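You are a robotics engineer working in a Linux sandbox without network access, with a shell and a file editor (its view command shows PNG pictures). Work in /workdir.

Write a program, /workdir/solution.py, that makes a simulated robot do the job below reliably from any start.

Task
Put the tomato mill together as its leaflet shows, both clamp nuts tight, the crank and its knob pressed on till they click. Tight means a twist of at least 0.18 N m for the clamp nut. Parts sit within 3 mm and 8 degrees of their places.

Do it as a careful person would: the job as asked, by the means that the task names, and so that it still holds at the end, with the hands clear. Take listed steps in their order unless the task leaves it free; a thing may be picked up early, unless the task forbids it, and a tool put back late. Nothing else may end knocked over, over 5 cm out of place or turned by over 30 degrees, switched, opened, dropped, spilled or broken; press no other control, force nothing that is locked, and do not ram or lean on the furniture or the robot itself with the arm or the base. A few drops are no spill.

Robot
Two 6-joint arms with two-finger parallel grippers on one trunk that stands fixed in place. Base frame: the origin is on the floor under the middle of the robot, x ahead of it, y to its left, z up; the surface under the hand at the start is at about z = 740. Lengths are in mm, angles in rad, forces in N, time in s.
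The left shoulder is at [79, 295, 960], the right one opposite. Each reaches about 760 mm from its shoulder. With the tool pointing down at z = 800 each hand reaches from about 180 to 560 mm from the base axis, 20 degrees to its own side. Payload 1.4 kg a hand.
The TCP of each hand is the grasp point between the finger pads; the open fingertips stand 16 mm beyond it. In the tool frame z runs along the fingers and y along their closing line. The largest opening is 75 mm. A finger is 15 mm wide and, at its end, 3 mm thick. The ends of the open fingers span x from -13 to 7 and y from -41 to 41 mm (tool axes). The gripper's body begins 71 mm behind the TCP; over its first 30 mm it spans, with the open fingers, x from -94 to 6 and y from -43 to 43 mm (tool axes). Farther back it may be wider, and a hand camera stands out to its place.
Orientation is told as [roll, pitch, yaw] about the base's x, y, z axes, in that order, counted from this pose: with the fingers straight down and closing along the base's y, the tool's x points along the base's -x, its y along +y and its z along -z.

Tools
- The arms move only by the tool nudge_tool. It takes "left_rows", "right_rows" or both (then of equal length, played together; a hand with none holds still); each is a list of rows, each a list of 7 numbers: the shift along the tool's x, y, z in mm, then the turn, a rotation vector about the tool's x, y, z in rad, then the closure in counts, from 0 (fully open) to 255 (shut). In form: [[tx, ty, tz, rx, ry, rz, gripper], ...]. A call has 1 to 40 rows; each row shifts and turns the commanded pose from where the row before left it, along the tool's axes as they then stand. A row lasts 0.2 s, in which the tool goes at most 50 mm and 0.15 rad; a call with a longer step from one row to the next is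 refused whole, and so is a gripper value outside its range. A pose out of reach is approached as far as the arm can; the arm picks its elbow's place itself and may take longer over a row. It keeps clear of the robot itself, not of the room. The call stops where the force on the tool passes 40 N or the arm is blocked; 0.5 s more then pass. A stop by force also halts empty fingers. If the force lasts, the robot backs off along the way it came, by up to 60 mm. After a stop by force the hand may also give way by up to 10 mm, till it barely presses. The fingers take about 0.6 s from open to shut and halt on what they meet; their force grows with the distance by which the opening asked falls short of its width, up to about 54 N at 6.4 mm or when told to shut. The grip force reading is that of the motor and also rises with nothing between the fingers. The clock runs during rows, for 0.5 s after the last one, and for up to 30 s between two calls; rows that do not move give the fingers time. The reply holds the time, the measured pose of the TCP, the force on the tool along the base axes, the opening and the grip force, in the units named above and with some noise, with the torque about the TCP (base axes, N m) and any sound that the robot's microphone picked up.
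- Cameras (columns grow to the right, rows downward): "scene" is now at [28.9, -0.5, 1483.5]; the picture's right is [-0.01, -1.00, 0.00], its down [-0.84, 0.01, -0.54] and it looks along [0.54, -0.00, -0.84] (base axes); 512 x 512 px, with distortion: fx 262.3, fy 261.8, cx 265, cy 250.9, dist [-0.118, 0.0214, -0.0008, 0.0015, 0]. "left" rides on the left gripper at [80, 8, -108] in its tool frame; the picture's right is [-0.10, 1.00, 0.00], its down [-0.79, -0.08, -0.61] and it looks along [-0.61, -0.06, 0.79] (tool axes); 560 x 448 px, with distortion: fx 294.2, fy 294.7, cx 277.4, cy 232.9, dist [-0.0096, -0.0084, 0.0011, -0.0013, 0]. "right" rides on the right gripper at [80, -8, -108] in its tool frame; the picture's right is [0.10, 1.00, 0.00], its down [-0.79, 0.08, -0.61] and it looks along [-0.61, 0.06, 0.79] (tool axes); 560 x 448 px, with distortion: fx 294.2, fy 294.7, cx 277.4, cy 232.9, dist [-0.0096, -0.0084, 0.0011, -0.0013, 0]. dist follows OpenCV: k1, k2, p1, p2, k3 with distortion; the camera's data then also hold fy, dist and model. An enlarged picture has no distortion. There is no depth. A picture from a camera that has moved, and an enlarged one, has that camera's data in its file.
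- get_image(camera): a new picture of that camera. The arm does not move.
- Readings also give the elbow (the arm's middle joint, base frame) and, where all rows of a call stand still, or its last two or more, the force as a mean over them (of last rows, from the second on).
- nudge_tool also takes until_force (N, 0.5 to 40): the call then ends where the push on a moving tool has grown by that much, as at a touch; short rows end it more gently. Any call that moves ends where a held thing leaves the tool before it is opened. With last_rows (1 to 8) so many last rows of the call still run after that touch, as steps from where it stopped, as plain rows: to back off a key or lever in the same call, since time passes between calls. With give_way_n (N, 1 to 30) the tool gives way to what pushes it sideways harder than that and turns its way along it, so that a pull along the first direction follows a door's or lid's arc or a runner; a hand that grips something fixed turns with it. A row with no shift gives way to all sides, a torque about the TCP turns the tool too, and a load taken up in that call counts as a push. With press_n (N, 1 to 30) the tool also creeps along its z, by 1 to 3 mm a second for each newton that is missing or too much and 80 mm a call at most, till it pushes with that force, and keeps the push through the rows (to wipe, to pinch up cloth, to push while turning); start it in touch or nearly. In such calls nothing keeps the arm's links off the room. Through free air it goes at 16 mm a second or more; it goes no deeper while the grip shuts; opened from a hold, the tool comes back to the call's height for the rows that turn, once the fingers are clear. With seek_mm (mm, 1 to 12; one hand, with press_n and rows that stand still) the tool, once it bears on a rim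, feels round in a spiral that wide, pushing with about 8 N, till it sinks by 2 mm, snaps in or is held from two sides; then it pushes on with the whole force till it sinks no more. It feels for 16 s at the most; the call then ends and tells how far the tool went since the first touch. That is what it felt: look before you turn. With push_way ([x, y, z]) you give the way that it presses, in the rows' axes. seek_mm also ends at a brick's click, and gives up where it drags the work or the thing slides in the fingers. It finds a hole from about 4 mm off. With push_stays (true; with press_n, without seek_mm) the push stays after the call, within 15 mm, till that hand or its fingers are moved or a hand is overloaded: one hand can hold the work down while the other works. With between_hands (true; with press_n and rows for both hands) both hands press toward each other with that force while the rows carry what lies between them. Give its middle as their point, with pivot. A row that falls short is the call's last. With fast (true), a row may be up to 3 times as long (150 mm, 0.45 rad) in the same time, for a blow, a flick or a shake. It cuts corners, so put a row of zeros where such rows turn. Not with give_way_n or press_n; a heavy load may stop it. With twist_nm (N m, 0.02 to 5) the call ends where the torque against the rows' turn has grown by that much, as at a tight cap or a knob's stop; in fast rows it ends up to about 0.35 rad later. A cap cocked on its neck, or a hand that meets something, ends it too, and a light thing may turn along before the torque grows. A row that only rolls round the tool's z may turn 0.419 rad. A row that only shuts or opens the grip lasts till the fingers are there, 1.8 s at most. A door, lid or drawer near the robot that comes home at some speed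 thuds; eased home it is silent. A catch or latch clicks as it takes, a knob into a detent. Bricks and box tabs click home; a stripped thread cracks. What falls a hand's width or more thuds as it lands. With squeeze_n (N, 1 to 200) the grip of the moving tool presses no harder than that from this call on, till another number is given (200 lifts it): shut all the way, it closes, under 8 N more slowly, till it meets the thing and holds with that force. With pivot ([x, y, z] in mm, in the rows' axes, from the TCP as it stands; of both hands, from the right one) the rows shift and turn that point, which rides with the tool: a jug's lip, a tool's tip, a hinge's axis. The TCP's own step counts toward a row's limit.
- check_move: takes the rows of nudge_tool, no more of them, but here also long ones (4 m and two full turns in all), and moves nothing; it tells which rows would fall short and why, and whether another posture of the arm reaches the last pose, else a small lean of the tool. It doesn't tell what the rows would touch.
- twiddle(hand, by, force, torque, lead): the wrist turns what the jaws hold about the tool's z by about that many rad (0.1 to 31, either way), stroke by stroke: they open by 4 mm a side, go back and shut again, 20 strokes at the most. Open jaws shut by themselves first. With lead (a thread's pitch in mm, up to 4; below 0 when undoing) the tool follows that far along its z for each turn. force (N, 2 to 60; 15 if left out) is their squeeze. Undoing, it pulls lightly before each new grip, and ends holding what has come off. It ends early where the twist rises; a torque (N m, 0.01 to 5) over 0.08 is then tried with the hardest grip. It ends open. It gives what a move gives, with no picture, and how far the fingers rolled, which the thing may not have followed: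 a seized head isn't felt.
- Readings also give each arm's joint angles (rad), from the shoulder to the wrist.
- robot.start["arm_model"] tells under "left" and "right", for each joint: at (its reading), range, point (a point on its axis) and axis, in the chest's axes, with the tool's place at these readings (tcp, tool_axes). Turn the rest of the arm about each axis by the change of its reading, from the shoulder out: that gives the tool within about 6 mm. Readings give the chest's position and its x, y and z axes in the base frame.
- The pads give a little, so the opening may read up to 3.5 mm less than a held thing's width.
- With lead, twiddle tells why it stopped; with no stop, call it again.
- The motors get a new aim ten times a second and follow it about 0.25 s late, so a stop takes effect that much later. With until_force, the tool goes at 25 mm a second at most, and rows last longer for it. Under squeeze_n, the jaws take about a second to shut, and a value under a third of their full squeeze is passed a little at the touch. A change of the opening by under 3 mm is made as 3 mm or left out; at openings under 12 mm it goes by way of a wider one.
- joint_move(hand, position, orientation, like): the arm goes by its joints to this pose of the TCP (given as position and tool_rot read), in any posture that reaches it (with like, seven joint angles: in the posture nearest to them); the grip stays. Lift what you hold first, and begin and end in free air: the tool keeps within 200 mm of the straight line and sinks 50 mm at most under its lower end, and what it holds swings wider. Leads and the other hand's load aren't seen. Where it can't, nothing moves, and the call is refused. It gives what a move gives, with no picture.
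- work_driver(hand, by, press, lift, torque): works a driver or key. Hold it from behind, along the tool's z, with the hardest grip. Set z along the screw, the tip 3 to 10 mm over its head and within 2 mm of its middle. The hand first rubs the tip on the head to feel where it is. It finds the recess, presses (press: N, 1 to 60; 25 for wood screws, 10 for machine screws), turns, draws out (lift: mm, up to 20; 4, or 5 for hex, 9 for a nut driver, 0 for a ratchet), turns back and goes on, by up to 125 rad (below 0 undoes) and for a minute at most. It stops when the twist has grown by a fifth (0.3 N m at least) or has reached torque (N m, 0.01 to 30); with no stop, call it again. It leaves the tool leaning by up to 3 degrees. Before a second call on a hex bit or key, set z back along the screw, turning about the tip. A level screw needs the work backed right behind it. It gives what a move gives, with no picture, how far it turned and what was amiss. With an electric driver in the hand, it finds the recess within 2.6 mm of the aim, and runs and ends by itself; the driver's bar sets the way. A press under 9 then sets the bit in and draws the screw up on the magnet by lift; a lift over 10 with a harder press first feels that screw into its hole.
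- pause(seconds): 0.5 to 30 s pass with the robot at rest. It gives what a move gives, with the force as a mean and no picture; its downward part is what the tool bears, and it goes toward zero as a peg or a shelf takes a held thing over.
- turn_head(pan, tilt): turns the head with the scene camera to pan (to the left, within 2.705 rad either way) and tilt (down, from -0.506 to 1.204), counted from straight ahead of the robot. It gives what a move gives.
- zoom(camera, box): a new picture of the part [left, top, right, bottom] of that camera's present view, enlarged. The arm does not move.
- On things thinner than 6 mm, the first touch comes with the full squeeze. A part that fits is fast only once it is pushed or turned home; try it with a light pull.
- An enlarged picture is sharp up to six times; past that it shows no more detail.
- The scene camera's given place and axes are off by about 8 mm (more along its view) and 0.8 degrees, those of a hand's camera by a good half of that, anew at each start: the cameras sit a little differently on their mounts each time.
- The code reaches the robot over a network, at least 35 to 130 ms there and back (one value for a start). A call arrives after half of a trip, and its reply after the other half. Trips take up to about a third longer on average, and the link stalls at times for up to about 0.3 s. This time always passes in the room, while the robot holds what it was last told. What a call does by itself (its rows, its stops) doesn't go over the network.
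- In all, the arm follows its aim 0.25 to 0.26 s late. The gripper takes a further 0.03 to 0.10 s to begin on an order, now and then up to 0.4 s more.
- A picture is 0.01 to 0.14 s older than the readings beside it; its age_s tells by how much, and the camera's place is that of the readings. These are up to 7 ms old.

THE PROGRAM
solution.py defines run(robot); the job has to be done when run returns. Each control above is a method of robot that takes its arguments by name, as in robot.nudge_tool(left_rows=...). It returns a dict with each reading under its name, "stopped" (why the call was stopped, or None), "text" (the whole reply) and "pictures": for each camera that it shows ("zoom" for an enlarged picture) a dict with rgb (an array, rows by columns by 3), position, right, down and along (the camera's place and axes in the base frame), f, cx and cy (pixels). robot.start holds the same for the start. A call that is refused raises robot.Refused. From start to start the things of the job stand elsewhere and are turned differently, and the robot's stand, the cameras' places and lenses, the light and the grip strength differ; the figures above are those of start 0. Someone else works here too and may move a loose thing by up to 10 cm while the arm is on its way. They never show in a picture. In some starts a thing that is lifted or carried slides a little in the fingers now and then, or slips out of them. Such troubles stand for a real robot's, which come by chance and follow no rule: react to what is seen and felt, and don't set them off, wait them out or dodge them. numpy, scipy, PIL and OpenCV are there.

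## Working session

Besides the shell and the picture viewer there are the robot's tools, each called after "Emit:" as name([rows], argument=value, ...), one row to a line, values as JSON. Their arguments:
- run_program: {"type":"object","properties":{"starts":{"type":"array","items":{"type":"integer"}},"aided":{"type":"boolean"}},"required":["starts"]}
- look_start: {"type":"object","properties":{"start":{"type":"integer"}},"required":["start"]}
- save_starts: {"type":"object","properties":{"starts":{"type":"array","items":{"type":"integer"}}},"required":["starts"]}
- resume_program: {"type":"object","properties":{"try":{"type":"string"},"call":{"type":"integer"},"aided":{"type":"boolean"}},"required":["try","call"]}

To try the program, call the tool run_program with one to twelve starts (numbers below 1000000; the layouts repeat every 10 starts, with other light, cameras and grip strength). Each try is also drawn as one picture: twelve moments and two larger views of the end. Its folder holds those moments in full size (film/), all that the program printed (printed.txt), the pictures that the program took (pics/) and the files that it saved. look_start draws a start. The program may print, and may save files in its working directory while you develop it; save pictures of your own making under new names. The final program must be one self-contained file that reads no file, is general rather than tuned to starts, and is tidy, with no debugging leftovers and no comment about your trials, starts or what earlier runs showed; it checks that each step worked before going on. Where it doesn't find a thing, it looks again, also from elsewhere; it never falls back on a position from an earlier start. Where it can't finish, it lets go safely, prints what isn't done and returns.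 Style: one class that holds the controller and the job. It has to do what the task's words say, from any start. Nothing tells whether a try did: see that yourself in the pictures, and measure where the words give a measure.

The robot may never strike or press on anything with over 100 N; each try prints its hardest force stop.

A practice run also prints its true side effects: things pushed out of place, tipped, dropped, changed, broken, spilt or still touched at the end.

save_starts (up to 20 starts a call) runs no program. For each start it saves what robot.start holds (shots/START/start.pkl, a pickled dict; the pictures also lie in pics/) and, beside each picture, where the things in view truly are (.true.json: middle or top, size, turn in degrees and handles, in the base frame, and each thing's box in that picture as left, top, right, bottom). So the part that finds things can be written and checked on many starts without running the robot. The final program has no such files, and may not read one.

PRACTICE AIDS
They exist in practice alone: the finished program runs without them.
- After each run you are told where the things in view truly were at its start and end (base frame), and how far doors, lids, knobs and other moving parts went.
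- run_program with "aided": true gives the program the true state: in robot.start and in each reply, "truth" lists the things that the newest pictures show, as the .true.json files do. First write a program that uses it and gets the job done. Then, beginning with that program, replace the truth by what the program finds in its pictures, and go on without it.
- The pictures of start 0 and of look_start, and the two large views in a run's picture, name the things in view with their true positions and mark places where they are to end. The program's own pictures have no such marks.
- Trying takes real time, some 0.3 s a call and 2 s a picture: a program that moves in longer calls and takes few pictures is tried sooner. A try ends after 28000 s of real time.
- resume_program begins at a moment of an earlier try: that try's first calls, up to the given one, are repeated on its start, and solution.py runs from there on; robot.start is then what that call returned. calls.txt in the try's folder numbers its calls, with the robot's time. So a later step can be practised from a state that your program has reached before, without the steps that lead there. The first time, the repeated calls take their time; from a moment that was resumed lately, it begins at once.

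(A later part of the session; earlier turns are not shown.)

```bash
cd /workdir && cat src/n_seeing.py
```

```text
    # ------------------------------------------------------------ seeing

    def picture(self, camera, box=None):
        if box is None:
            return self.robot.get_image(camera=camera)["pictures"][camera]
        return self.robot.zoom(camera=camera, box=box)["pictures"]["zoom"]

    def look(self, arm, box=None):
        """A view from a hand's camera; it also tells the tool's pose and the fingers that are in the way."""
        picture = self.picture(arm.name, box)
        angles = self.angles(arm, camera_pose(picture) @ inverse(arm.given_mount))
        tool = true_forward(arm.chain, arm.errors, angles)[0]
        view = make_view(picture, tool @ arm.mount)
        view.angles, view.tool, view.fingers = angles, tool, [fingers(self.width(arm), tool)]
        if arm.held:
            arm.held.pose = tool @ arm.held.hold
        return view

    def close_up(self, arm, points):
        """An enlarged view of these points from a hand's camera."""
        return self.look(arm, box_around(lens_at(arm.lens, self.tool(arm) @ arm.mount), points, arm.lens.clear.shape))

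    def covers(self, view, thing):
        """All that may hide some of the thing in this view."""
        return view.fingers + [(other.part.form, other.pose) for other in self.things.values()
                               if other is not thing and other.pose is not None]

    def head_view(self, points):
        """An enlarged view of these points from the head."""
        lens = lens_at(self.head.lens, displaced(self.head.lens.pose, self.head.errors))
        view = make_view(self.picture("scene", box_around(lens, points, self.head.lens.clear.shape)), lens.pose)
        view.fingers = [fingers(self.width(arm), self.tool(arm)) for arm in self.arms]
        return view

    def overview(self):
        """The whole table as the head sees it, put together from enlargements."""
        for arm in self.arms:
            self.park(arm)
        view = mosaic([self.head_view([(x + dx, y + dy, TABLE) for dx in (-150, 150) for dy in (-165, 165)])
                       for x in (350, 620) for y in (290, 0, -290)])
        view.fingers = []
        return view

    def identify(self, view, area, things, however=False):
        """Gives poses to those of these things that the view shows within the area, upright or however they lie."""
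        found = []
        for name in sorted({thing.kind for thing in things}):
            ways = [(part, 0) for part in [KINDS[name]] + LIES.get(name, [])]
            if name == "bar":
                ways = [(KINDS[name], BAR_REST), (KINDS[name], BAR_REST / 2)] + ways
            found += [(score, name, part, pose) for part, height in (ways if however else ways[:1])
                      for score, pose in find(view, name, part, area, TABLE + height)]
        for _, name, part, pose in sorted(found, key=lambda entry: -entry[0]):
            taken = any(np.linalg.norm(thing.pose[:2, 3] - pose[:2, 3]) < 21
                        for thing in self.things.values() if thing.pose is not None and thing.in_bowl is None)
            waiting = [thing for thing in things if thing.kind == name and thing.pose is None]
            if waiting and not taken:
                waiting[0].pose, waiting[0].part = pose, part

    @staticmethod
    def lose(thing):
        """Forgets how a thing stands, but for a note of where to look for it."""
        if thing.pose is not None:
            thing.last_seen = [thing.pose[:3, 3]]
        thing.pose, thing.part = None, KINDS[thing.kind]

    def survey(self):
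        """Finds the bowl and all loose parts anew.  One that isn't seen has no pose afterwards."""
        view, head = self.overview(), self.head
        if head.first_view is None:
            head.first_view = view
        head.first_view.pose = view.pose
        loose = [thing for thing in self.things.values() if thing.in_bowl is None]
        for thing in loose:
            self.lose(thing)
        self.identify(view, SEARCH_AREA, loose)
        if self.bowl.pose is None:
            raise RuntimeError("the bowl isn't to be seen")
        self.place_bowl(along_handle(view, self.bowl.pose))
        self.track_mill(view, 3)
        self.track_rest(view)
        known = np.vstack([self.obstacles(), (*self.bowl.pose[:2, 3], 92, TABLE + 111)])
        head.fresh = fresh_spots(head.first_view, view, known)
        head.bare = open_table(view, self.obstacles(*self.mill()))

    def track_rest(self, view):
        """The wooden rest lies under the bar at first.  Once it shows, its own outline tells where it is."""
        bar = self.things["bar"]
        if bar.pose is not None and bar.origin is None:
            self.rest = raised(bar.pose, TABLE - bar.pose[2, 3])
        if self.rest is not None:
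            pose, score = best_match(view, REST.form, self.rest, 45, turns_within(REST, 30))
            if score > REST.plain:
                self.rest = pose

    def look_down_on(self, arm, place):
        """Takes the hand to where its camera sees this place from above.  Tells if it reaches there."""
        axes = tool_axes(-60 * DEG * arm.side, 10 * DEG)
        tool = drawn_in(arm, pose_of((*(place[:2] + 0.4 * (TABLE + 150 - place[2]) * axes[:2, 0]), TABLE + 210), axes))
        if joint_room(arm, tool) <= 0:
            return False
        self.park(self.other(arm))
        self.set_fingers(arm, 75)
        self.travel(arm, tool)
        return True

    def search_table(self, thing, places, radius):
        """Looks for a part round these places with the hands' cameras, until it is found."""
        for x, y, _ in places:
            arm = self.arms[int(y < self.bowl.pose[1, 3])]
            if thing.pose is None and self.look_down_on(arm, np.array([x, y, TABLE])):
                self.learn(arm, self.look(arm))
                view = self.close_up(arm, ring(radius + 20, TABLE)[:, :3] + (x, y, 0))
                self.identify(view, (x - radius, x + radius, y - radius, y + radius), [thing], True)
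                self.track_rest(view)

    def search_seat(self, thing):
        """Looks whether a part that was on its way into the mill is in its seat, or has caught above it."""
        seat, part = self.bowl.pose @ thing.seat, thing.part
        arm = self.arms[int(seat[1, 3] < 0)]
        if not self.look_down_on(arm, seat[:3, 3]):
            return
        view = self.look(arm)
        self.track_mill(view)
        pose, score = max((best_match(view, part.form, raised(self.bowl.pose @ thing.seat, height), 3,
                                      turns_within(part, 12), self.covers(view, thing))
                           for height in np.arange(0, part.entry + 1, 2)), key=lambda match: match[1])
        if score > 0.8 * part.plain:
            self.note_in_bowl(thing, pose)

    def search_top(self, thing):
        """Looks whether a long part has fallen across the bowl's rim or, once that is fitted, across the bar."""
        (x, y), height = self.bowl.pose[:2, 3], TABLE + KINDS["bar"].seat + (0 if thing.kind == "bar" else 5)
        found = find(self.overview(), thing.kind, thing.part, (x - 90, x + 90, y - 90, y + 90), height)
        score, pose = max(found, key=lambda match: match[0], default=(0, None))
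        if score > 1.2 * thing.part.plain:
            thing.pose = pose

    def search(self, thing):
        """Finds out where and how a part lies that has been dropped, or that the head doesn't see."""
        self.lose(thing)
        thing.doubtful, long = True, thing.kind in ("bar", "crank")
        radius = 90 if long else 45
        beside_bowl = [place for place in thing.last_seen if np.linalg.norm((place - self.bowl.pose[:3, 3])[:2]) > 60]
        self.search_table(thing, beside_bowl, radius)
        if thing.pose is None and thing.seat is not None:
            self.search_seat(thing)
        self.search_table(thing, self.head.fresh, radius)
        self.search_table(thing, [self.bowl.pose[:3, 3] + (130, aside, 0) for aside in (60, -60)], 90)
        if thing.pose is None and long:
            self.search_top(thing)
        if thing.pose is None:
            raise RuntimeError(f"the {thing.kind} isn't to be found")

    def place_bowl(self, pose):
        """Notes where the bowl stands, and with it all that is fitted to it."""
        self.bowl.pose = upright((*pose[:2, 3], TABLE + SAG), yaw_of(pose))
        for thing in self.things.values():
            if thing.in_bowl is not None:
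                thing.pose = self.bowl.pose @ thing.in_bowl

    def learn(self, arm, view, reaches=(8,)):
        """Refines the arm's model from where a view of its camera shows the table's grain."""
        head, play, sighting = self.head, np.zeros(6), None
        for reach in reaches:
            head.first_view.pose = displaced(head.lens.pose, head.errors)
            view.pose = displaced(view.tool, play) @ arm.mount
            pairs = grain_matches(table_grain(view, view.fingers), table_grain(head.first_view), reach)
            if len(pairs):
                sighting = SimpleNamespace(
                    hand=HANDS.index(arm.name), angles=view.angles, play=play, lens=lens_at(view, None),
                    pixels=project(view, pairs[:, 0]), head_pixels=project(head.first_view, pairs[:, 1]))
                adjust(head, self.arms, self.sightings + [sighting])
                play = sighting.play
            view.tool = true_forward(arm.chain, arm.errors, view.angles)[0]
            view.pose, view.fingers = view.tool @ arm.mount, [fingers(self.width(arm), view.tool)]
        if sighting:
            self.sightings.append(sighting)
        return sighting is not None

    def calibrate(self, arm):
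        """Learns where the hand and its camera truly are, by looking at the table from several poses."""
        self.park(self.other(arm))
        views = []
        for x, y, z, yaw, tilt in ((330, 230, 940, -20, 0), (330, 130, 940, -100, 5), (380, 70, 935, -40, 0),
                                   (360, 60, 940, 30, 5), (380, 130, 945, -45, 30), (480, 180, 945, -35, 15)):
            self.travel(arm, pose_of((x, y * arm.side, z), tool_axes(yaw * arm.side * DEG, tilt * DEG)))
            views.append(self.look(arm))
        arm.lens = views[0]
        arm.mount = true_mount(views, arm.given_mount, self.width(arm))
        learnt = 0
        for view in views:
            view.tool = true_forward(arm.chain, arm.errors, view.angles)[0]
            view.fingers = [fingers(self.width(arm), view.tool)]
            learnt += self.learn(arm, view, (50, 6))
        if learnt < 4:
            raise RuntimeError(f"the {arm.name} hand's camera doesn't make out the table")

    def spot(self, view, thing, reach, turn=0.0):
        """Where a thing stands, within reach (mm) and turn (degrees) of where it is expected, and how well it shows."""
        part, covers = thing.part, self.covers(view, thing)
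        pose, _ = best_match(view, part.form, thing.pose, reach, turns_within(part, turn), covers)
        return refine(view, part.form, pose, [2, 2, 0, 0, 0, 2 * DEG * bool(part.period)], covers)

    def line_up(self, view, things, point, reach, turn=0.0, within=np.inf):
        """Fits several things as one, or only what they have within a distance of a point.

        The fit's `change` takes their expected poses to the seen ones.
        """
        rows = np.vstack([np.hstack(outline(thing.part.form, thing.pose, view.pose[:3, 3], self.covers(view, thing)))
                          for thing in things]) - np.r_[point, 0, 0, 0]
        form = shape([rows[np.linalg.norm(rows[:, :3], axis=1) < within]])
        pose, _ = best_match(view, form, pose_of(point), reach, np.arange(-turn, turn + 0.5) * DEG)
        fit = refine(view, form, pose, [2, 2, 0, 0, 0, 2 * DEG * bool(turn)])
        fit.change = fit.pose @ pose_of(-point)
        return fit

    def mill(self):
        return [self.bowl] + [thing for thing in self.things.values() if thing.in_bowl is not None]

    def track_mill(self, view, reach=10.0, turn=5):
        """Corrects where the bowl stands, by all that a wide view shows of the mill."""
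        fit = self.line_up(view, self.mill(), self.bowl.pose[:3, 3], reach, turn)
        if fit.share < 0.22:
            raise RuntimeError("the bowl isn't where it was")
        self.place_bowl(fit.change @ self.bowl.pose)

    def check_hold(self, arm, view):
        """Measures how the held part sits in the fingers, in which it may have slid.  Tells if it shows there."""
        thing, part = arm.held, arm.held.part
        local = SimpleNamespace(**{**vars(view), "pose": arm.mount})
        covers = [fingers(self.width(arm), np.eye(4))]
        turns = turns_within(part, 30 if thing.kind in ("paddle", "crank") else 3)
        slides = np.arange(-4, part.height - part.grip if part.righted is None else 7, 2)
        pose, _ = max((best_match(local, part.form, thing.hold @ pose_of(-UP * slide), 5, turns, covers)
                       for slide in slides), key=lambda match: match[1])
        fit = refine(local, part.form, pose, [2, 1, 2, 0.7 * DEG, 2 * DEG, 3 * DEG * bool(part.period)], covers)
        if fit.share > 0.35:
            thing.hold, thing.pose = fit.pose, view.tool @ fit.pose
        return fit.share > 0.35
```

```bash
cd /workdir && tools/t 045_start131; tools/t 045_start137; W=220 tools/l 045_start135 207 323 | grep -v "nudge_tool\|get_image\|zoom" | head -70
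```

```text
045_start131 | 42 discR !!45 the disc isn't where it was.!! | 60 discR | 74 knobL | 90 bushL | 112 PULL | 128 PULL | 150 discR 0 ok | 184 paddleR 1 ok | 216 barR 0 ok | 255 bushL !!265 SLIP!! | 280 bushL 18 s1+ 8 s2+ 1 ok | 317 nutL | 332 nutL 6 T T T ok 40.7 | 461 nutL | 480 nutR 6 T T T ok 40.4 | 593 crankL -0 snap ok | 637 knobR 2 snap ok END t1066 r2546
045_start137 | 42 bushL | 60 discR | 82 PULL | 95 discR -1 ok | 128 paddleR -2 ok | 163 barR -1 ok | 201 bushL 19 s1+ 8 s2+ 1 ok | 240 nutL | 255 nutL 12 s3+ 5 !!289 the fingers missed the bowl's tab.!! | 304 PULL 4 T T T ok 40.8 | 426 nutL | 443 nutR 12 s2+ 6 T T T ok 40.5 | 567 crankL 2 snap ok | 607 knobL 1 snap ok END t1015 r2560
207 t382 TRUTH bowl [451 8] y-177 t0 z[740 870]; paddle [401 5] y-177 t0 z[786 883];
207 t382 STATE paddle call 207
207 t382 PICK bar right [526.9 -256.5 752.0] y11.9 l0.0 tool [525.7 -256.8 764.1] y11.9 l15.0 goal [400.1 9.9 853.2] y93.7 l0.0 cost 9.7
208 t385 grip r [396.3 3.0 920.1] y64.0 l40.9 lag [-0.6 -1.7 0.1] F [0.8 0.8 -0.3] Fm [-0.1 -0.4 -0.9] w 40.9 
209 t389 mv17 r [529.6 -253.7 820.4] y12.2 l16.1 lag [-3.9 -3.1 -6.2] F [1.1 0.4 0.2] Fm [] w 40.9 
210 t389 learn (12, '[0.07 0.36 0.08 0.04 -0.02 0.03]')
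210 t389 fit bar [528.3 -258.1 752.0] y11.8 l0.0 share 0.80 n156
211 t391 mv4 r [526.4 -257.9 778.6] y11.6 l15.1 lag [-1.4 -2.3 -0.3] F [-4.7 -0.3 0.3] Fm [] w 40.9 
212 t392 mv2 r [525.1 -257.8 765.3] y11.7 l14.2 lag [0.6 -2.8 0.0] F [0.5 0.5 0.7] Fm [] w 40.9 
213 t393 mv1 r [529.2 -257.5 764.3] y11.7 l15.1 lag [-1.7 -3.6 0.0] F [-0.5 0.2 1.1] Fm [] w 40.9 
214 t393 mv1 r [525.4 -258.5 760.5] y12.0 l14.8 lag [0.2 -3.3 3.6] F [1.8 0.7 0.3] Fm [] w 40.9 
215 t394 mv1 r [526.3 -258.8 761.9] y11.8 l14.9 lag [0.8 -2.8 5.5] F [-1.6 0.7 -0.1] Fm [] w 40.9 
216 t395 mv1 r [527.8 -258.0 763.8] y12.0 l15.1 lag [-0.1 -3.2 5.6] F [1.8 -0.2 -1.0] Fm [] w 40.9 
217 t396 grip r [526.9 -258.2 764.3] y11.7 l14.8 lag [0.8 -3.0 5.1] F [-0.2 0.1 0.0] Fm [0.1 -0.1 -0.0] w 27.6 
218 t398 mv5 r [524.0 -256.5 799.2] y11.7 l14.3 lag [2.9 -1.7 10.1] F [-0.4 -0.1 -1.6] Fm [] w 27.6 
219 t401 mv16 r [401.8 8.1 927.9] y93.3 l14.4 lag [-1.6 0.4 6.0] F [-2.4 -1.6 -2.1] Fm [] w 27.6 
221 t401 fit track_mill [399.2 7.2 740.7] y-0.6 l0.0 share 0.38 n676
221 t401 fit track_mill [398.5 9.3 740.7] y0.0 l0.0 share 0.41 n275
222 t401 fit bar [2.2 0.1 11.2] y-179.8 l165.4 share 0.57 n166
222 t401 hold change [0.38 0.13 -0.99 0.30 -0.14 0.19]
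223 t403 mv2 r [398.8 9.0 906.8] y93.4 l14.8 lag [-1.6 -0.1 1.2] F [-1.2 -0.9 -0.8] Fm [] w 27.6 
224 t404 mv2 r [398.2 9.4 899.6] y93.4 l14.7 lag [-1.1 -0.9 0.7] F [-1.1 -1.8 0.1] Fm [] w 27.6 
225 t404 fit take_aim [398.5 9.2 853.2] y0.0 l0.0 share 0.35 n291
225 t404 AIM change [0.01 -0.11] height 35.0
226 t405 mv1 r [398.2 9.3 899.1] y93.4 l14.9 lag [-0.7 -1.3 0.6] F [1.5 0.8 -0.5] Fm [] w 27.6 
227 t406 mv1 r [398.3 9.0 898.5] y93.4 l14.7 lag [-0.5 -1.5 0.6] F [0.5 0.4 -0.3] Fm [] w 27.6 
228 t407 mv1 r [398.8 8.6 898.7] y93.0 l14.6 lag [-0.7 -1.4 -1.6] F [1.3 2.5 -0.2] Fm [] w 27.6 
229 t408 mv1 r [398.1 8.1 894.6] y93.0 l14.5 lag [-0.0 -0.9 0.6] F [1.1 0.8 -0.9] Fm [] w 27.6 
230 t408 mv1 r [398.4 8.4 894.2] y93.3 l14.6 lag [0.1 -0.9 -1.1] F [1.3 -0.1 -0.2] Fm [] w 27.6 
231 t409 mv1 r [398.4 9.2 892.4] y93.4 l14.7 lag [0.2 -1.7 -1.3] F [0.4 0.0 -0.7] Fm [] w 27.6 
232 t410 mv1 r [398.7 8.7 891.0] y93.3 l14.7 lag [0.1 -1.6 -1.9] F [0.2 1.0 -0.1] Fm [] w 27.6 
233 t411 mv1 r [397.9 9.3 887.0] y93.4 l14.8 lag [0.9 -2.4 -2.9] F [-3.1 -2.5 -1.0] Fm [] w 27.6 
234 t412 mv1 r [399.6 8.2 882.4] y93.2 l14.8 lag [-0.2 -1.8 -3.3] F [-0.8 -0.1 -1.0] Fm [] w 27.6 
235 t412 mv1 r [398.6 9.0 881.8] y93.3 l14.8 lag [0.2 -2.4 -4.7] F [1.2 1.8 2.4] Fm [] w 27.6 
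236 t413 mv1 r [399.1 8.7 882.2] y93.3 l14.9 lag [-0.2 -2.4 -7.0] F [3.3 1.7 1.8] Fm [] w 27.6 
236 t413 SUNK bar height 17.6 miss [-0.4 -0.2 -17.6 -0.3 0.4 0.0]
237 t417 mv17 r [398.1 10.1 882.3] y92.9 l14.7 lag [-1.4 -3.5 -5.0] F [1.4 0.2 1.9] Fm [] w 27.6 
238 t421 mv17 r [398.3 10.8 882.6] y92.8 l14.7 lag [-1.5 -4.2 -5.3] F [1.1 1.5 -0.5] Fm [] w 27.6 
239 t425 mv17 r [399.9 9.8 882.4] y92.9 l14.4 lag [-3.2 -3.2 -5.1] F [2.5 0.4 -0.5] Fm [] w 27.6 
240 t426 mv1 r [399.7 11.3 882.2] y93.1 l14.5 lag [-1.0 -2.7 -2.8] F [0.1 -1.2 -0.4] Fm [] w 27.6 
240 t426 STIR 3 False height 17.6
241 t427 mv2 r [399.8 10.4 889.7] y93.0 l14.4 lag [-1.0 -1.9 1.6] F [2.9 2.3 -0.2] Fm [] w 27.6 
242 t427 fit take_aim [399.5 11.2 853.2] y0.0 l0.0 share 0.30 n328
242 t427 AIM change [0.00 0.00] height 25.1
243 t428 mv1 r [397.9 8.4 884.1] y93.2 l14.2 lag [0.2 -1.0 2.2] F [1.6 1.3 -0.9] Fm [] w 27.6 
244 t429 mv1 r [397.9 8.3 883.9] y93.1 l14.1 lag [0.8 -0.7 1.8] F [0.0 0.3 -0.8] Fm [] w 27.6 
245 t430 mv1 r [397.9 8.3 883.9] y93.1 l14.1 lag [1.3 -0.5 1.2] F [0.5 -0.1 -0.9] Fm [] w 27.6 
246 t430 mv1 r [398.4 8.0 884.1] y93.0 l14.2 lag [1.4 -0.0 0.4] F [0.7 0.2 -0.8] Fm [] w 27.6 
247 t431 mv1 r [399.2 11.5 883.3] y93.7 l14.8 lag [0.8 -3.1 -0.8] F [4.1 3.7 1.9] Fm [] w 27.6 
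248 t432 mv1 r [400.5 9.6 882.8] y93.5 l14.9 lag [-0.8 -3.1 -1.0] F [-0.7 -1.0 -0.7] Fm [] w 27.6 
249 t433 mv1 r [400.6 9.6 883.2] y93.4 l15.0 lag [-1.9 -3.8 -2.0] F [1.8 1.8 0.5] Fm [] w 27.6 
250 t434 mv1 r [399.0 8.7 883.3] y93.5 l15.1 lag [-1.4 -3.6 -2.7] F [0.7 1.8 1.3] Fm [] w 27.6 
251 t434 mv1 r [398.9 8.2 882.1] y93.5 l15.1 lag [-1.6 -3.2 -3.5] F [1.3 1.5 1.6] Fm [] w 27.6 
252 t435 mv1 r [398.7 8.6 881.9] y93.5 l15.1 lag [-1.4 -3.5 -5.3] F [2.1 2.3 3.2] Fm [] w 27.6 
253 t436 mv1 r [398.4 9.0 881.9] y93.6 l15.0 lag [-1.2 -4.0 -7.3] F [1.4 -0.2 1.6] Fm [] w 27.6 
253 t436 SUNK bar height 17.3 miss [0.3 -0.5 -17.3 -0.4 0.5 -0.3]
254 t440 mv17 r [397.8 12.2 882.3] y92.9 l14.7 lag [-1.1 -5.6 -5.3] F [0.7 0.5 1.4] Fm [] w 27.6 
255 t444 mv17 r [397.3 12.1 882.4] y92.8 l14.6 lag [-0.6 -5.5 -5.3] F [1.1 0.3 0.8] Fm [] w 27.6 
256 t448 mv17 r [397.1 7.9 881.4] y93.0 l14.0 lag [-0.4 -1.3 -4.4] F [1.1 2.8 -0.1] Fm [] w 27.6 
257 t449 mv1 r [398.3 8.1 879.1] y93.2 l14.2 lag [0.4 0.4 -0.7] F [2.2 2.0 0.5] Fm [] w 27.6 
257 t449 STIR 3 False height 14.5
258 t450 mv2 r [397.7 8.7 882.3] y93.2 l14.2 lag [1.0 -0.2 5.8] F [-0.7 -0.8 -1.7] Fm [] w 27.6 
259 t450 fit take_aim [398.3 12.3 853.2] y0.0 l0.0 share 0.33 n354
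259 t450 AIM change [-0.09 1.64] height 17.7
260 t451 mv1 r [399.6 11.2 887.3] y93.4 l14.6 lag [-0.2 -1.8 0.2] F [-0.8 -0.9 -0.8] Fm [] w 27.6 
261 t452 mv1 r [399.3 10.5 884.3] y93.4 l14.6 lag [-0.5 -1.7 -1.8] F [0.3 1.3 -0.6] Fm [] w 27.6 
262 t452 mv1 r [399.0 10.1 882.4] y93.3 l14.6 lag [-0.7 -1.5 -1.9] F [1.0 1.0 1.1] Fm [] w 27.6 
263 t453 mv1 r [398.7 10.5 882.0] y93.3 l14.6 lag [-0.6 -1.9 -3.5] F [2.1 1.3 4.2] Fm [] w 27.6 
264 t454 mv1 r [399.1 9.8 881.8] y93.3 l14.7 lag [-1.0 -1.3 -5.3] F [-3.3 -3.3 -0.1] Fm [] w 27.6 
265 t455 mv1 r [398.6 10.5 881.8] y93.3 l14.7 lag [-0.8 -1.9 -7.2] F [-1.0 -1.4 1.0] Fm [] w 27.6 
```

```bash
cd /workdir && cat src/p_fitting.py
```

```text
    # ------------------------------------------------------------ setting a part into the mill

    def over_seat(self, thing, height=0.0):
        """The tool's pose that has the held part this high above its seat."""
        return raised(self.bowl.pose @ thing.seat, height) @ inverse(thing.hold)

    def height(self, arm):
        return (self.tool(arm) @ arm.held.hold - self.bowl.pose @ arm.held.seat)[2, 3]

    def seat_view(self, arm):
        """A close view of the held part together with its seat."""
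        thing = arm.held
        around = apply(self.bowl.pose @ thing.seat, ring(20, 0)[:, :3])
        return self.close_up(arm, np.vstack([self.extent(thing, self.tool(arm) @ thing.hold), around]))

    def hover(self, arm):
        """Brings the held part over its seat, and measures both in one picture."""
        thing, part = arm.held, arm.held.part
        self.travel(arm, self.over_seat(thing, part.entry + 38))
        wide = self.look(arm)
        if thing.kind == "bar":     # it hides both studs from the hand, so the head tells how the bowl is turned
            self.track_mill(self.head_view(self.extent(self.bowl, self.bowl.pose)))
        self.track_mill(wide, turn=0 if thing.kind == "bar" else 5)
        if thing.kind == "knob":    # the crank turns freely, and takes the knob's seat with it
            crank = self.things["crank"]
            self.note_in_bowl(crank, self.spot(wide, crank, 4, 45).pose)
            thing.seat[:2, 3] = apply(crank.in_bowl, (CRANK_ARM, 0, 0))[:2]
        view = self.seat_view(arm)
        if not self.check_hold(arm, view):
            raise RuntimeError(f"the {thing.kind} doesn't sit in the fingers as it should")
        mouth, into_bowl = apply(self.bowl.pose @ thing.seat, UP * part.entry), inverse(self.bowl.pose)
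        if part.peg:
            fit = self.line_up(view, [self.things[part.peg]], mouth, 3, within=16)
            if fit.share > 0.45:
                thing.seat = into_bowl @ fit.change @ self.bowl.pose @ thing.seat
        for guide in (self.things[name] for name in part.guides):
            fit = self.line_up(view, [guide], mouth, 3)
            if fit.share > 0.35:
                self.note_in_bowl(guide, fit.change @ guide.pose)

    def take_aim(self, arm):
        """Corrects where the seat lies under the part, by what still shows beside it.

        For a part that keeps catching, it aims a little to another side each time.
        """
        thing, seat = arm.held, (self.bowl.pose @ arm.held.seat)[:3, 3]
        if thing.part.guides:
            fit = self.line_up(self.seat_view(arm), [self.things[name] for name in thing.part.guides], seat, 3.5)
        else:
            fit = self.line_up(self.look(arm), [other for other in self.mill() if other is not thing], seat, 3.5)
        if fit.share > 0.3:
            aside = rotation(UP * 2.4 * thing.catches)[:, 0] * 1.5 * (thing.catches > 1)
            self.place_bowl(shifted(fit.change @ self.bowl.pose, aside))

    def sink(self, arm):
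        """Lowers the part in small steps, keeping it over its seat, until it bears on something."""
        thing, part = arm.held, arm.held.part
        for _ in range(30):
            height, pressure = self.height(arm), -self.lag(arm)[2]
            if pressure > 7 or height < -6:
                return
            if thing.kind == "bush" and height < 17:
                thing.seat[:2, 3] = self.things["bar"].in_bowl[:2, 3]
            miss = step_between(self.tool(arm) @ thing.hold, self.bowl.pose @ thing.seat)
            free = height > part.entry - 0.5 or thing.kind == "bar" and height > 17
            step = np.clip(miss, -3 * FREE_LAG, 3 * FREE_LAG) * (0.6 if free else 0.4) * (1, 1, 0, 0.4, 0.4, 1)
            if height > part.entry - 3 or free and height < 22:
                step[2] = -2 if np.linalg.norm(miss[:2]) < 0.9 or not free else -0.6
            else:
                step[2] = -min(5, 9 - pressure)
            self.nudge(arm, [step])

    def stir(self, arm):
        """Leans the part lightly on what it has caught on and pushes it round a spiral.  Tells if it has dropped."""
        thing, caught = arm.held, self.height(arm)
        base, turn = self.over_seat(thing, caught), (0.8 if thing.kind == "bar" else 4) * DEG
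        down, vigour = thing.part.weight - 3, 1.4 if thing.kind in ("bar", "nut") else 1.0
        for laps in (0, 2, 4) if caught > thing.part.loose + 3 else (0,):
            postures = []
            for angle in (laps * 8 + np.arange(16)) * 45 * DEG:
                force = 0.4 + 0.04 * vigour * angle
                tool = displaced(base, np.r_[0, 0, 0, 0, 0, force * turn * np.sin(1.5 * angle)])
                postures.append(self.pushing(arm, tool, (force * np.cos(angle), force * np.sin(angle), down)))
            self.send(arm, postures + [self.pushing(arm, base, (0, 0, down))])
            if self.height(arm) < caught - 2:
                break
        dropped = self.height(arm) < caught - 2
        self.send(arm, [self.posture(arm, self.over_seat(thing, self.height(arm) - 3))])
        return dropped

    def lower(self, arm):
        """Works the held part down as far as it slides by itself.  Tells if that is far enough."""
        thing, before = arm.held, arm.held.catches
        for _ in range(8):
            self.sink(arm)
            if self.height(arm) > thing.part.loose + 1.5 and self.stir(arm):
                continue
            if self.height(arm) < thing.part.loose + 3:
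                return self.height(arm) > -6
            thing.catches += 1
            if thing.catches == before + 3:
                break
            self.send(arm, [self.posture(arm, self.over_seat(thing, self.height(arm) + rise)) for rise in (4, 9)])
            self.take_aim(arm)
        return False

    def set_in(self, arm):
        """Brings the held part onto its seat; where it catches, draws it out and measures anew."""
        thing = arm.held
        if thing.part.seat < 100:
            self.travel(arm, drawn_in(arm, self.over_seat(thing, 150 - thing.part.seat)))
            self.track_mill(self.look(arm))
        for _ in range(3):
            self.hover(arm)
            self.glide(arm, self.over_seat(thing, thing.part.entry + 11))
            self.glide(arm, self.over_seat(thing, thing.part.entry + 4), 6)
            self.take_aim(arm)
            if self.lower(arm):
                self.note_in_bowl(thing, self.tool(arm) @ thing.hold)
                return
            self.lift(arm, thing.part.entry + 15 - self.height(arm))
        raise RuntimeError(f"the {thing.kind} won't go down to its seat")

    def note_in_bowl(self, thing, pose):
        thing.in_bowl = inverse(self.bowl.pose) @ pose
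        self.place_bowl(self.bowl.pose)

    def inspect(self, arm, thing):
        """Makes sure that a part which has been let go shows in its seat."""
        self.note_in_bowl(thing, upright((self.bowl.pose @ thing.seat)[:3, 3], yaw_of(thing.pose)))
        self.lift(arm, 15)
        view = self.look(arm)
        self.track_mill(view, 30, 8)
        fit = self.spot(view, thing, 6, 9)
        miss = np.linalg.norm(fit.pose[:2, 3] - thing.pose[:2, 3])
        if fit.share < 0.3 or miss > (8 if thing.kind == "knob" else 3.5):
            thing.in_bowl, thing.doubtful = None, True
            raise RuntimeError(f"the {thing.kind} doesn't show in its seat")
        self.note_in_bowl(thing, fit.pose)

    # ------------------------------------------------------------ the clamp nuts

    def steady_bowl(self, arm):
        """Holds the bowl by the tab on this arm's side."""
        grasp = self.bowl.pose @ tab_grasp(-arm.side, 35 * DEG)
        self.set_fingers(arm, 50)
        self.travel(arm, grasp @ pose_of((0, 0, -45)))
        self.glide(arm, grasp)
        self.settle(arm, grasp)
        self.set_fingers(arm, 0, squeeze_n=25)
        if not self.grips(arm, self.bowl):
            raise RuntimeError("the fingers missed the bowl's tab")

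    def release_bowl(self, arm):
        self.ease_off(arm)
        self.set_fingers(arm, 50, squeeze_n=200)
        self.glide(arm, self.tool(arm) @ pose_of((0, 0, -45)))

    def roll(self, arm):
        """How far the tool is turned from facing straight out from the shoulder."""
        tool = self.tool(arm)
        away = tool[:3, 3] - arm.chain.points[0]
        return wrapped(yaw_of(tool) + np.pi - np.arctan2(away[1], away[0]))

    def regrip(self, arm, nut, gap, back):
        """Lets go of a nut that is `gap` above its seat, turns the hand back by at most so much, and grips again."""
        self.set_fingers(arm, 42)
        self.twist(arm, min(back, STROKE - self.roll(arm)), 0.28)
        self.trim_aim(arm)
        place = apply(self.bowl.pose @ nut.seat, UP * (gap + 1.5))
        self.settle(arm, grasp_at(nut.part, place, yaw_of(self.tool(arm)) + np.pi, 0), 1.5, 2)
        self.set_fingers(arm, 0)
        if not self.grips(arm, nut):
            raise RuntimeError("the fingers missed the nut")

    def screw_down(self, arm, nut):
        """Turns the gripped nut down its stud, stroke by stroke, until several in a row end at the full twist."""
        self.nudge(arm, [(0, 0, -3 - self.lag(arm)[2], 0, 0, 0)])
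        self.steady_bowl(self.other(arm))
        stops = 0
        for _ in range(22):
            before = self.roll(arm)
            pace = 0.07 if stops else 0.28 if 3 < nut.turned < 28 else 0.14
            free = self.twist(arm, -STROKE - before, pace, twist_nm=NUT_TWISTS[stops])
            nut.turned += before - self.roll(arm)
            gap = max(nut.part.loose - PITCH * nut.turned / (2 * np.pi), 0)
            if not free and gap > 1.5:      # it sticks on the way down, so it is backed off and not forced
                back = min(1.0, STROKE - self.roll(arm))
                self.twist(arm, back, 0.14)
                nut.turned -= back
            self.ease_off(arm)
            stops = 0 if free or gap > 1.5 else stops + 1
            if stops == len(NUT_TWISTS):
                self.release_bowl(self.other(arm))
                return
            self.regrip(arm, nut, gap, STROKE if stops else 2 * STROKE)
        raise RuntimeError("the nut doesn't come tight")

    # ------------------------------------------------------------ the push fits

    def press_home(self, arm, thing):
        """Pushes straight down, harder and harder, until the part clicks."""
        start, trim, heard = self.tool(arm), np.zeros(3), False
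        way = -UP - 0.08 * self.bowl.pose[:3, :2] @ thing.seat[:2, 3] / CRANK_ARM     # to between the bowl's legs
        for force in (6, 10, 13, 16, 19, 22, 25, 28, 28):
            self.send(arm, [self.pushing(arm, pose_of(self.tool(arm)[:3, 3], start[:3, :3]), force * way + trim)] * 3)
            if heard:
                break
            heard = any(word in str(self.reading.get("heard")) for word in ("snap", "click"))
            thing.clicked |= heard
            trim += 0.3 * (force * way + self.read(arm, "mean force"))
        self.ease_off(arm)
        if not thing.clicked:
            raise RuntimeError(f"the {thing.kind} doesn't click home")
```

```bash
cd /workdir && W=190 tools/l 045_start137 268 306 | cut -c1-190
```

```text
268 t398 fit take_aim [399.4 108.5 858.2] y0.0 l0.0 share 0.49 n43
268 t398 AIM change [0.03 1.41] height 16.3
269 t399 mv1 l [398.3 107.3 892.3] y-29.2 l0.3 lag [1.4 2.5 -2.2] F [0.3 -0.3 -0.3] Fm [] w 26.3 
270 t400 mv1 l [398.7 109.0 890.1] y-29.1 l0.3 lag [1.4 1.5 -0.6] F [0.2 -0.3 0.0] Fm [] w 26.3 
271 t401 mv1 l [398.5 109.2 888.5] y-29.2 l0.3 lag [1.8 1.0 -1.0] F [-3.0 0.6 1.5] Fm [] w 26.3 
272 t401 mv1 l [398.5 109.0 888.5] y-29.2 l0.3 lag [2.2 0.8 -3.0] F [-0.3 -0.3 2.4] Fm [] w 26.3 
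273 t402 mv1 l [398.7 109.3 888.3] y-29.1 l0.3 lag [2.3 0.3 -4.8] F [-1.0 0.1 2.8] Fm [] w 26.3 
274 t403 mv1 l [398.6 109.2 888.1] y-29.0 l0.4 lag [2.6 -0.1 -6.5] F [-0.8 1.4 4.4] Fm [] w 26.3 
275 t404 mv1 l [398.4 108.8 888.1] y-29.1 l0.4 lag [3.1 -0.0 -8.5] F [-0.8 0.5 3.1] Fm [] w 26.3 
275 t404 SUNK nut 1 height 12.0 miss [0.6 -0.2 -12.0 0.0 -0.1 0.1]
276 t408 mv17 l [397.4 108.5 888.0] y-29.6 l0.7 lag [0.3 1.1 -7.0] F [0.3 0.0 2.5] Fm [] w 26.3 
277 t412 mv17 l [397.2 108.4 888.0] y-29.7 l0.8 lag [0.5 1.3 -7.0] F [1.5 -0.7 3.4] Fm [] w 26.3 
278 t417 mv17 l [393.3 104.5 882.2] y-29.6 l0.7 lag [4.5 5.1 -1.1] F [0.0 -3.2 2.2] Fm [] w 26.3 
279 t418 mv1 l [393.7 104.3 881.8] y-29.7 l0.7 lag [5.4 4.3 -2.6] F [-0.2 -1.6 2.0] Fm [] w 26.3 
279 t418 STIR 3 True height 5.7
280 t419 mv1 l [394.5 105.5 881.2] y-29.2 l0.8 lag [6.8 4.9 -7.1] F [-0.5 -3.1 5.0] Fm [] w 26.3 
280 t419 SUNK nut 1 height 5.2 miss [4.8 3.3 -5.2 0.8 -0.7 0.2]
281 t419 mv1 l [394.3 105.4 881.5] y-29.1 l0.9 lag [7.0 5.0 -3.3] F [-0.5 -1.1 1.5] Fm [] w 26.3 
282 t420 grip r [249.7 -451.8 998.7] y-30.0 l0.5 lag [0.2 1.4 1.7] F [0.3 0.7 0.6] Fm [0.8 -0.5 0.6] w 50.4 
283 t425 mv20 r [404.7 -128.0 900.6] y91.2 l35.0 lag [-0.0 2.3 -2.2] F [-1.0 -0.8 0.3] Fm [] w 50.4 
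284 t426 mv5 r [405.3 -107.1 877.2] y90.1 l34.8 lag [-1.2 9.2 -17.7] F [-2.9 -5.8 8.6] Fm [] w 50.1 
285 t427 mv1 r [405.3 -106.9 877.1] y90.2 l34.8 lag [-1.4 10.7 -21.2] F [-4.1 -6.3 9.2] Fm [] w 50.4 
286 t428 mv1 r [405.2 -106.6 876.7] y90.1 l34.4 lag [-1.7 12.0 -24.5] F [-3.6 -6.8 11.1] Fm [] w 50.1 
287 t429 mv1 r [405.3 -106.6 876.3] y90.2 l34.4 lag [-2.0 13.7 -27.8] F [-2.8 -7.8 14.2] Fm [] w 50.1 
288 t430 mv1 r [405.4 -106.6 876.0] y90.4 l34.3 lag [-2.5 15.3 -31.1] F [-4.8 -8.2 14.0] Fm [] w 50.1 
289 t435 grip r [412.3 -107.5 874.0] y90.8 l34.0 lag [-9.3 16.2 -29.1] F [-1.5 -7.7 13.9] Fm [-2.0 -7.7 13.2] w 13.4 
289 t435 TROUBLE Trouble: the fingers missed the bowl's tab.
290 t435 TRUTH bowl [454 14] y-172 t0 z[740 870]; disc [404 7] y8 t0 z[783 806]; paddle [403 7] y-174 t0 z[786 883]; bar [404 8] y98 t0 z[853 858]; bush [404 7] y-83 t0 z[850 867]; nut [645 
290 t435 STATE rec290 call 290
291 t436 mv1 l [393.5 104.3 882.7] y-28.9 l0.6 lag [0.7 1.0 -0.7] F [1.0 -0.8 1.7] Fm [] w 26.3 
292 t437 grip l [393.5 104.5 882.5] y-28.9 l0.6 lag [0.7 0.8 -0.5] F [-1.0 0.2 -0.5] Fm [-0.8 0.1 0.3] w 41.4 
293 t438 mv3 l [393.1 105.5 903.8] y-28.9 l0.5 lag [1.8 0.5 4.2] F [-1.8 0.8 -0.4] Fm [] w 41.4 
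294 t440 mv3 r [410.3 -111.2 874.8] y89.9 l33.4 lag [2.0 3.7 -0.8] F [1.5 0.1 0.4] Fm [] w 0.0 
295 t441 grip r [410.3 -109.9 875.2] y90.5 l33.9 lag [2.0 2.5 -1.2] F [1.3 -0.2 1.8] Fm [0.6 -0.0 0.7] w 17.9 
296 t443 mv6 r [410.3 -112.1 918.9] y90.5 l33.9 lag [0.1 2.1 1.3] F [0.1 -0.8 -0.9] Fm [] w 17.9 
297 t447 mv17 l [251.9 451.0 997.1] y29.6 l0.3 lag [-1.9 -1.0 2.9] F [1.1 0.7 0.8] Fm [] w 41.4 
298 t451 mv20 r [251.9 -449.2 997.1] y-29.4 l0.5 lag [-1.9 -0.8 2.9] F [0.3 1.0 -0.8] Fm [] w 17.9 
304 t451 SURVEY bowl [406.8 7.0 740.7] y-81.0 l0.0; disc [406.9 7.1 783.7] y79.1 l0.0; paddle [407.1 7.0 786.7] y-171.0 l0.0; bar [407.3 7.4 853.2] y-81.0 l0.0; bush [406.0 7.5 850.2] y108.6
304 t451 PULL from [406.8 7.0 740.7] y-81.0 l0.0
305 t469 grip r [251.7 -449.5 997.4] y-29.7 l0.4 lag [-1.7 -0.5 1.7] F [0.4 0.0 1.1] Fm [0.1 0.3 -0.3] w 50.1 
306 t474 mv21 r [425.2 -99.3 909.2] y98.9 l10.2 lag [-1.7 0.8 -2.7] F [-1.5 -0.6 0.1] Fm [] w 50.1 
```

```bash
cd /workdir && cat src/m_robot.py
```

```text
# ---------------------------------------------------------------- the robot and its job

WORK_PLACE = upright((400, 0, TABLE), -90 * DEG)    # here each hand reaches one stud from straight above
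SAG = 0.7               # over the mill, the hands hang this much lower than their models have it
FREE_LAG = np.r_[[2.0] * 3, [0.5 * DEG] * 3]        # how far friction alone keeps the tool from its aim
STIFFNESS = np.array([80e3, 80e3, 80e3, 10e3, 10e3, 10e3])      # of the joints, in N mm to the rad
STROKE = 109 * DEG      # how far the wrist turns to either side
CARRY = 45.0            # parts are carried at least this high, over the food on the table
ATTEMPTS = 8            # for each step
NUT_TWISTS = (0.28, 0.4, 0.4)       # N m at which a nut's last strokes end, well over the 0.18 that count as tight


class MillAssembler:
    """The controller of both arms, and the job.  A step that has failed raises RuntimeError."""

    def __init__(self, robot):
        self.robot = robot
        self.reading = robot.start
        self.head = SimpleNamespace(errors=np.zeros(6), first_view=None, lens=None, bare=None, fresh=[])
        self.sightings = []
        # A thing's pose and origin (where it was picked up) are in the world, its hold is in the tool's frame,
        # and its seat and in_bowl (where it has been put) are in the bowl's frame.  A doubtful thing has been
        # dropped or missed, and gets a close look before each grip.
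        self.things = {name: SimpleNamespace(name=name, kind=name.split()[0], part=KINDS[name.split()[0]], pose=None,
                                             origin=None, hold=None, seat=None, in_bowl=None, last_seen=[],
                                             doubtful=False, catches=0, turned=0.0, clicked=False, done=False)
                       for name in ("bowl", "disc", "paddle", "bar", "bush", "nut 1", "nut 2", "crank", "knob")}
        self.bowl, *self.parts = self.things.values()
        self.work_place = WORK_PLACE
        self.rest = None
        chest = pose_of(self.reading["chest position"], nearest_rotation(np.array(self.reading["chest axes"]).T))
        self.arms = []
        for name, side in zip(HANDS, (1, -1)):
            arm = SimpleNamespace(name=name, side=side, errors=np.zeros(len(ARM_SPREAD)), closure=0, held=None,
                                  parked=False, chain=make_chain(self.reading["arm_model"][name], chest))
            arm.aim = self.read_pose(arm)
            arm.mount = arm.given_mount = inverse(arm.aim) @ camera_pose(self.reading["pictures"][name])
            self.arms.append(arm)

    # ------------------------------------------------------------ readings

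    def read(self, arm, what):
        return np.array(self.reading[f"{arm.name}_{what}"], float)

    def read_pose(self, arm):
        roll, pitch, yaw = self.read(arm, "tool_rot")
        axes = rotation([0, 0, yaw]) @ rotation([0, pitch, 0]) @ rotation([roll, 0, 0]) @ FINGERS_DOWN
        return pose_of(self.read(arm, "position"), axes)

    def angles(self, arm, read_pose=None):
        """The joint angles, taken from the pose as read, which is steadier than their own readings."""
        rough = self.read(arm, "joint angles")[JOINTS]
        fine = solve_joints(arm.chain, self.read_pose(arm) if read_pose is None else read_pose, rough)
        return rough if fine is None else fine

    def tool(self, arm, read_pose=None):
        """Where the tool truly is."""
        return true_forward(arm.chain, arm.errors, self.angles(arm, read_pose))[0]

    def width(self, arm):
        return float(self.read(arm, "gripper_width"))

    def grips(self, arm, thing):
        return -thing.part.give < self.width(arm) - thing.part.width < 3

    # ------------------------------------------------------------ moving

    def posture(self, arm, tool):
        angles = solve_joints(arm.chain, tool, errors=arm.errors)
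        if angles is None or (angles < arm.chain.limits[:, 0]).any() or (angles > arm.chain.limits[:, 1]).any():
            raise RuntimeError(f"the {arm.name} hand can't reach {tool[:3, 3].round()}")
        return angles

    def pushing(self, arm, tool, force):
        """The posture to aim at so that the tool, held up at this pose, pushes with this force."""
        posture = self.posture(arm, tool)
        return posture + np.asarray(force) @ forward(arm.chain, posture)[1][:3] / STIFFNESS

    def send(self, arm, postures, **options):
        """Aims the joints at these postures, one a row.  Gives False if a twist that was asked for ends it."""
        arm.parked, aims, most_turn = False, [arm.aim], 0.43 if options.get("fast") else 0.145
        for posture in postures:
            step = step_between(aims[-1], forward(arm.chain, posture)[0])
            count = int(max(np.linalg.norm(step[:3]) / 48, np.linalg.norm(step[3:]) / most_turn)) + 1
            aims += [displaced(aims[-1], step * (k + 1) / count) for k in range(count)]
        steps = [inverse(start) @ end for start, end in zip(aims, aims[1:])]
        rows = [np.r_[step[:3, 3], rotation_vector(step[:3, :3])].round(6).tolist() + [arm.closure] for step in steps]
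        for first in range(0, len(rows), 40):
            self.reading = self.robot.nudge_tool(**{f"{arm.name}_rows": rows[first:first + 40]}, **options)
            stop = self.reading["stopped"]
            arm.aim = self.read_pose(arm) if stop else aims[min(first + 40, len(rows))]
            if stop and "twist_nm" in options and "torque" in stop:
                return False
            if stop:
                raise RuntimeError(f"the {arm.name} hand was {stop}")
        return True

    def set_fingers(self, arm, width, **options):
        arm.closure = int(round(255 * np.clip(1 - width / 75, 0, 1)))
        self.reading = self.robot.nudge_tool(**{f"{arm.name}_rows": [[0] * 6 + [arm.closure]]}, **options)

    def nudge(self, arm, steps, **options):
        """Displaces the aim by each of these steps in turn, all counted from where it is now."""
        aim = self.tool(arm, arm.aim)
        return self.send(arm, [self.posture(arm, displaced(aim, np.asarray(step, float))) for step in steps], **options)

    def glide(self, arm, goal, pace=12.0, gain=1.0):
        """Moves the aim in a straight line by as much as the tool is off the goal."""
        step = gain * step_between(self.tool(arm), goal)
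        count = int(max(np.linalg.norm(step[:3]), 150 * np.linalg.norm(step[3:])) / pace) + 1
        self.nudge(arm, [step * (k + 1) / count for k in range(count)])

    def lift(self, arm, height):
        self.glide(arm, displaced(drawn_in(arm, raised(self.tool(arm), height)), -self.lag(arm)), 8)

    def twist(self, arm, angle, pace, **options):
        """Turns the tool about the upright through its grasp point, by `pace` rad a row."""
        turns = np.linspace(0, angle, int(abs(angle) / pace) + 2)[1:]
        return self.nudge(arm, [(0, 0, 0, 0, 0, turn) for turn in turns], fast=pace > 0.15, **options)

    def lag(self, arm):
        """The step from the tool to its aim."""
        return step_between(self.tool(arm), self.tool(arm, arm.aim))

    def ease_off(self, arm):
        """Takes the aim back to the tool, so that the arm pushes on nothing."""
        self.send(arm, joint_route(arm.chain, [self.angles(arm, arm.aim), self.angles(arm)], 12))

    def trim_aim(self, arm):
        """Corrects the reckoning of the aim: in free air, it is never far from the tool."""
        read = self.read_pose(arm)
        arm.aim = displaced(read, np.clip(step_between(read, arm.aim), -FREE_LAG, FREE_LAG))

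    def settle(self, arm, goal, within=1.0, tries=4):
        """Works off what the joints' friction has left of the way to the goal."""
        for _ in range(tries):
            miss = step_between(self.tool(arm), goal)
            if np.linalg.norm(miss[:3]) < within:
                break
            self.glide(arm, goal, gain=min(0.9, 4 / np.linalg.norm(miss[:3])))

    def obstacles(self, *without):
        """Cylinders round all that stands on the table, but for these things."""
        return np.vstack([[(0, 0, 1, 0)] if self.rest is None else bulk_at(REST, self.rest)] + [
            bulk_at(thing.part, thing.pose) for thing in self.things.values()
            if thing.pose is not None and thing.hold is None and all(thing is not other for other in without)])

    def travel(self, arm, goal):
        """Takes the hand to the goal through free air, over whatever stands in the way."""
        start, first = self.tool(arm, arm.aim), self.angles(arm, arm.aim)
        spheres, obstacles = hand_spheres(self.width(arm)), self.obstacles()
        if arm.held:
            spheres = np.vstack([spheres, part_spheres(arm.held.part, arm.held.hold)])
        wanted = min(22.0, *(clearance([start, goal], spheres, obstacles) - 2))
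        for height in (0, 850, 890, 930, 970, 1010):
            over = [drawn_in(arm, raised(end, height - end[2, 3])) for end in (start, goal) if end[2, 3] < height]
            route = joint_route(arm.chain, [first] + [self.posture(arm, pose) for pose in [*over, goal]])
            tools = [true_forward(arm.chain, arm.errors, posture)[0] for posture in route]
            if clearance(tools, spheres, obstacles).min() >= wanted:
                break
        before = [first, *route][-2]
        route[-1:] = [before + share * (route[-1] - before) for share in (0.65, 0.92, 1.0)]
        self.send(arm, route)
        self.trim_aim(arm)

    def park(self, arm):
        """Takes the hand aside, out of the other's way and out of the head's view."""
        if not arm.parked:
            self.travel(arm, pose_of((250, 450 * arm.side, 1000), tool_axes(30 * DEG * arm.side)))
            arm.parked = True

    def other(self, arm):
        return self.arms[arm is self.arms[0]]
```

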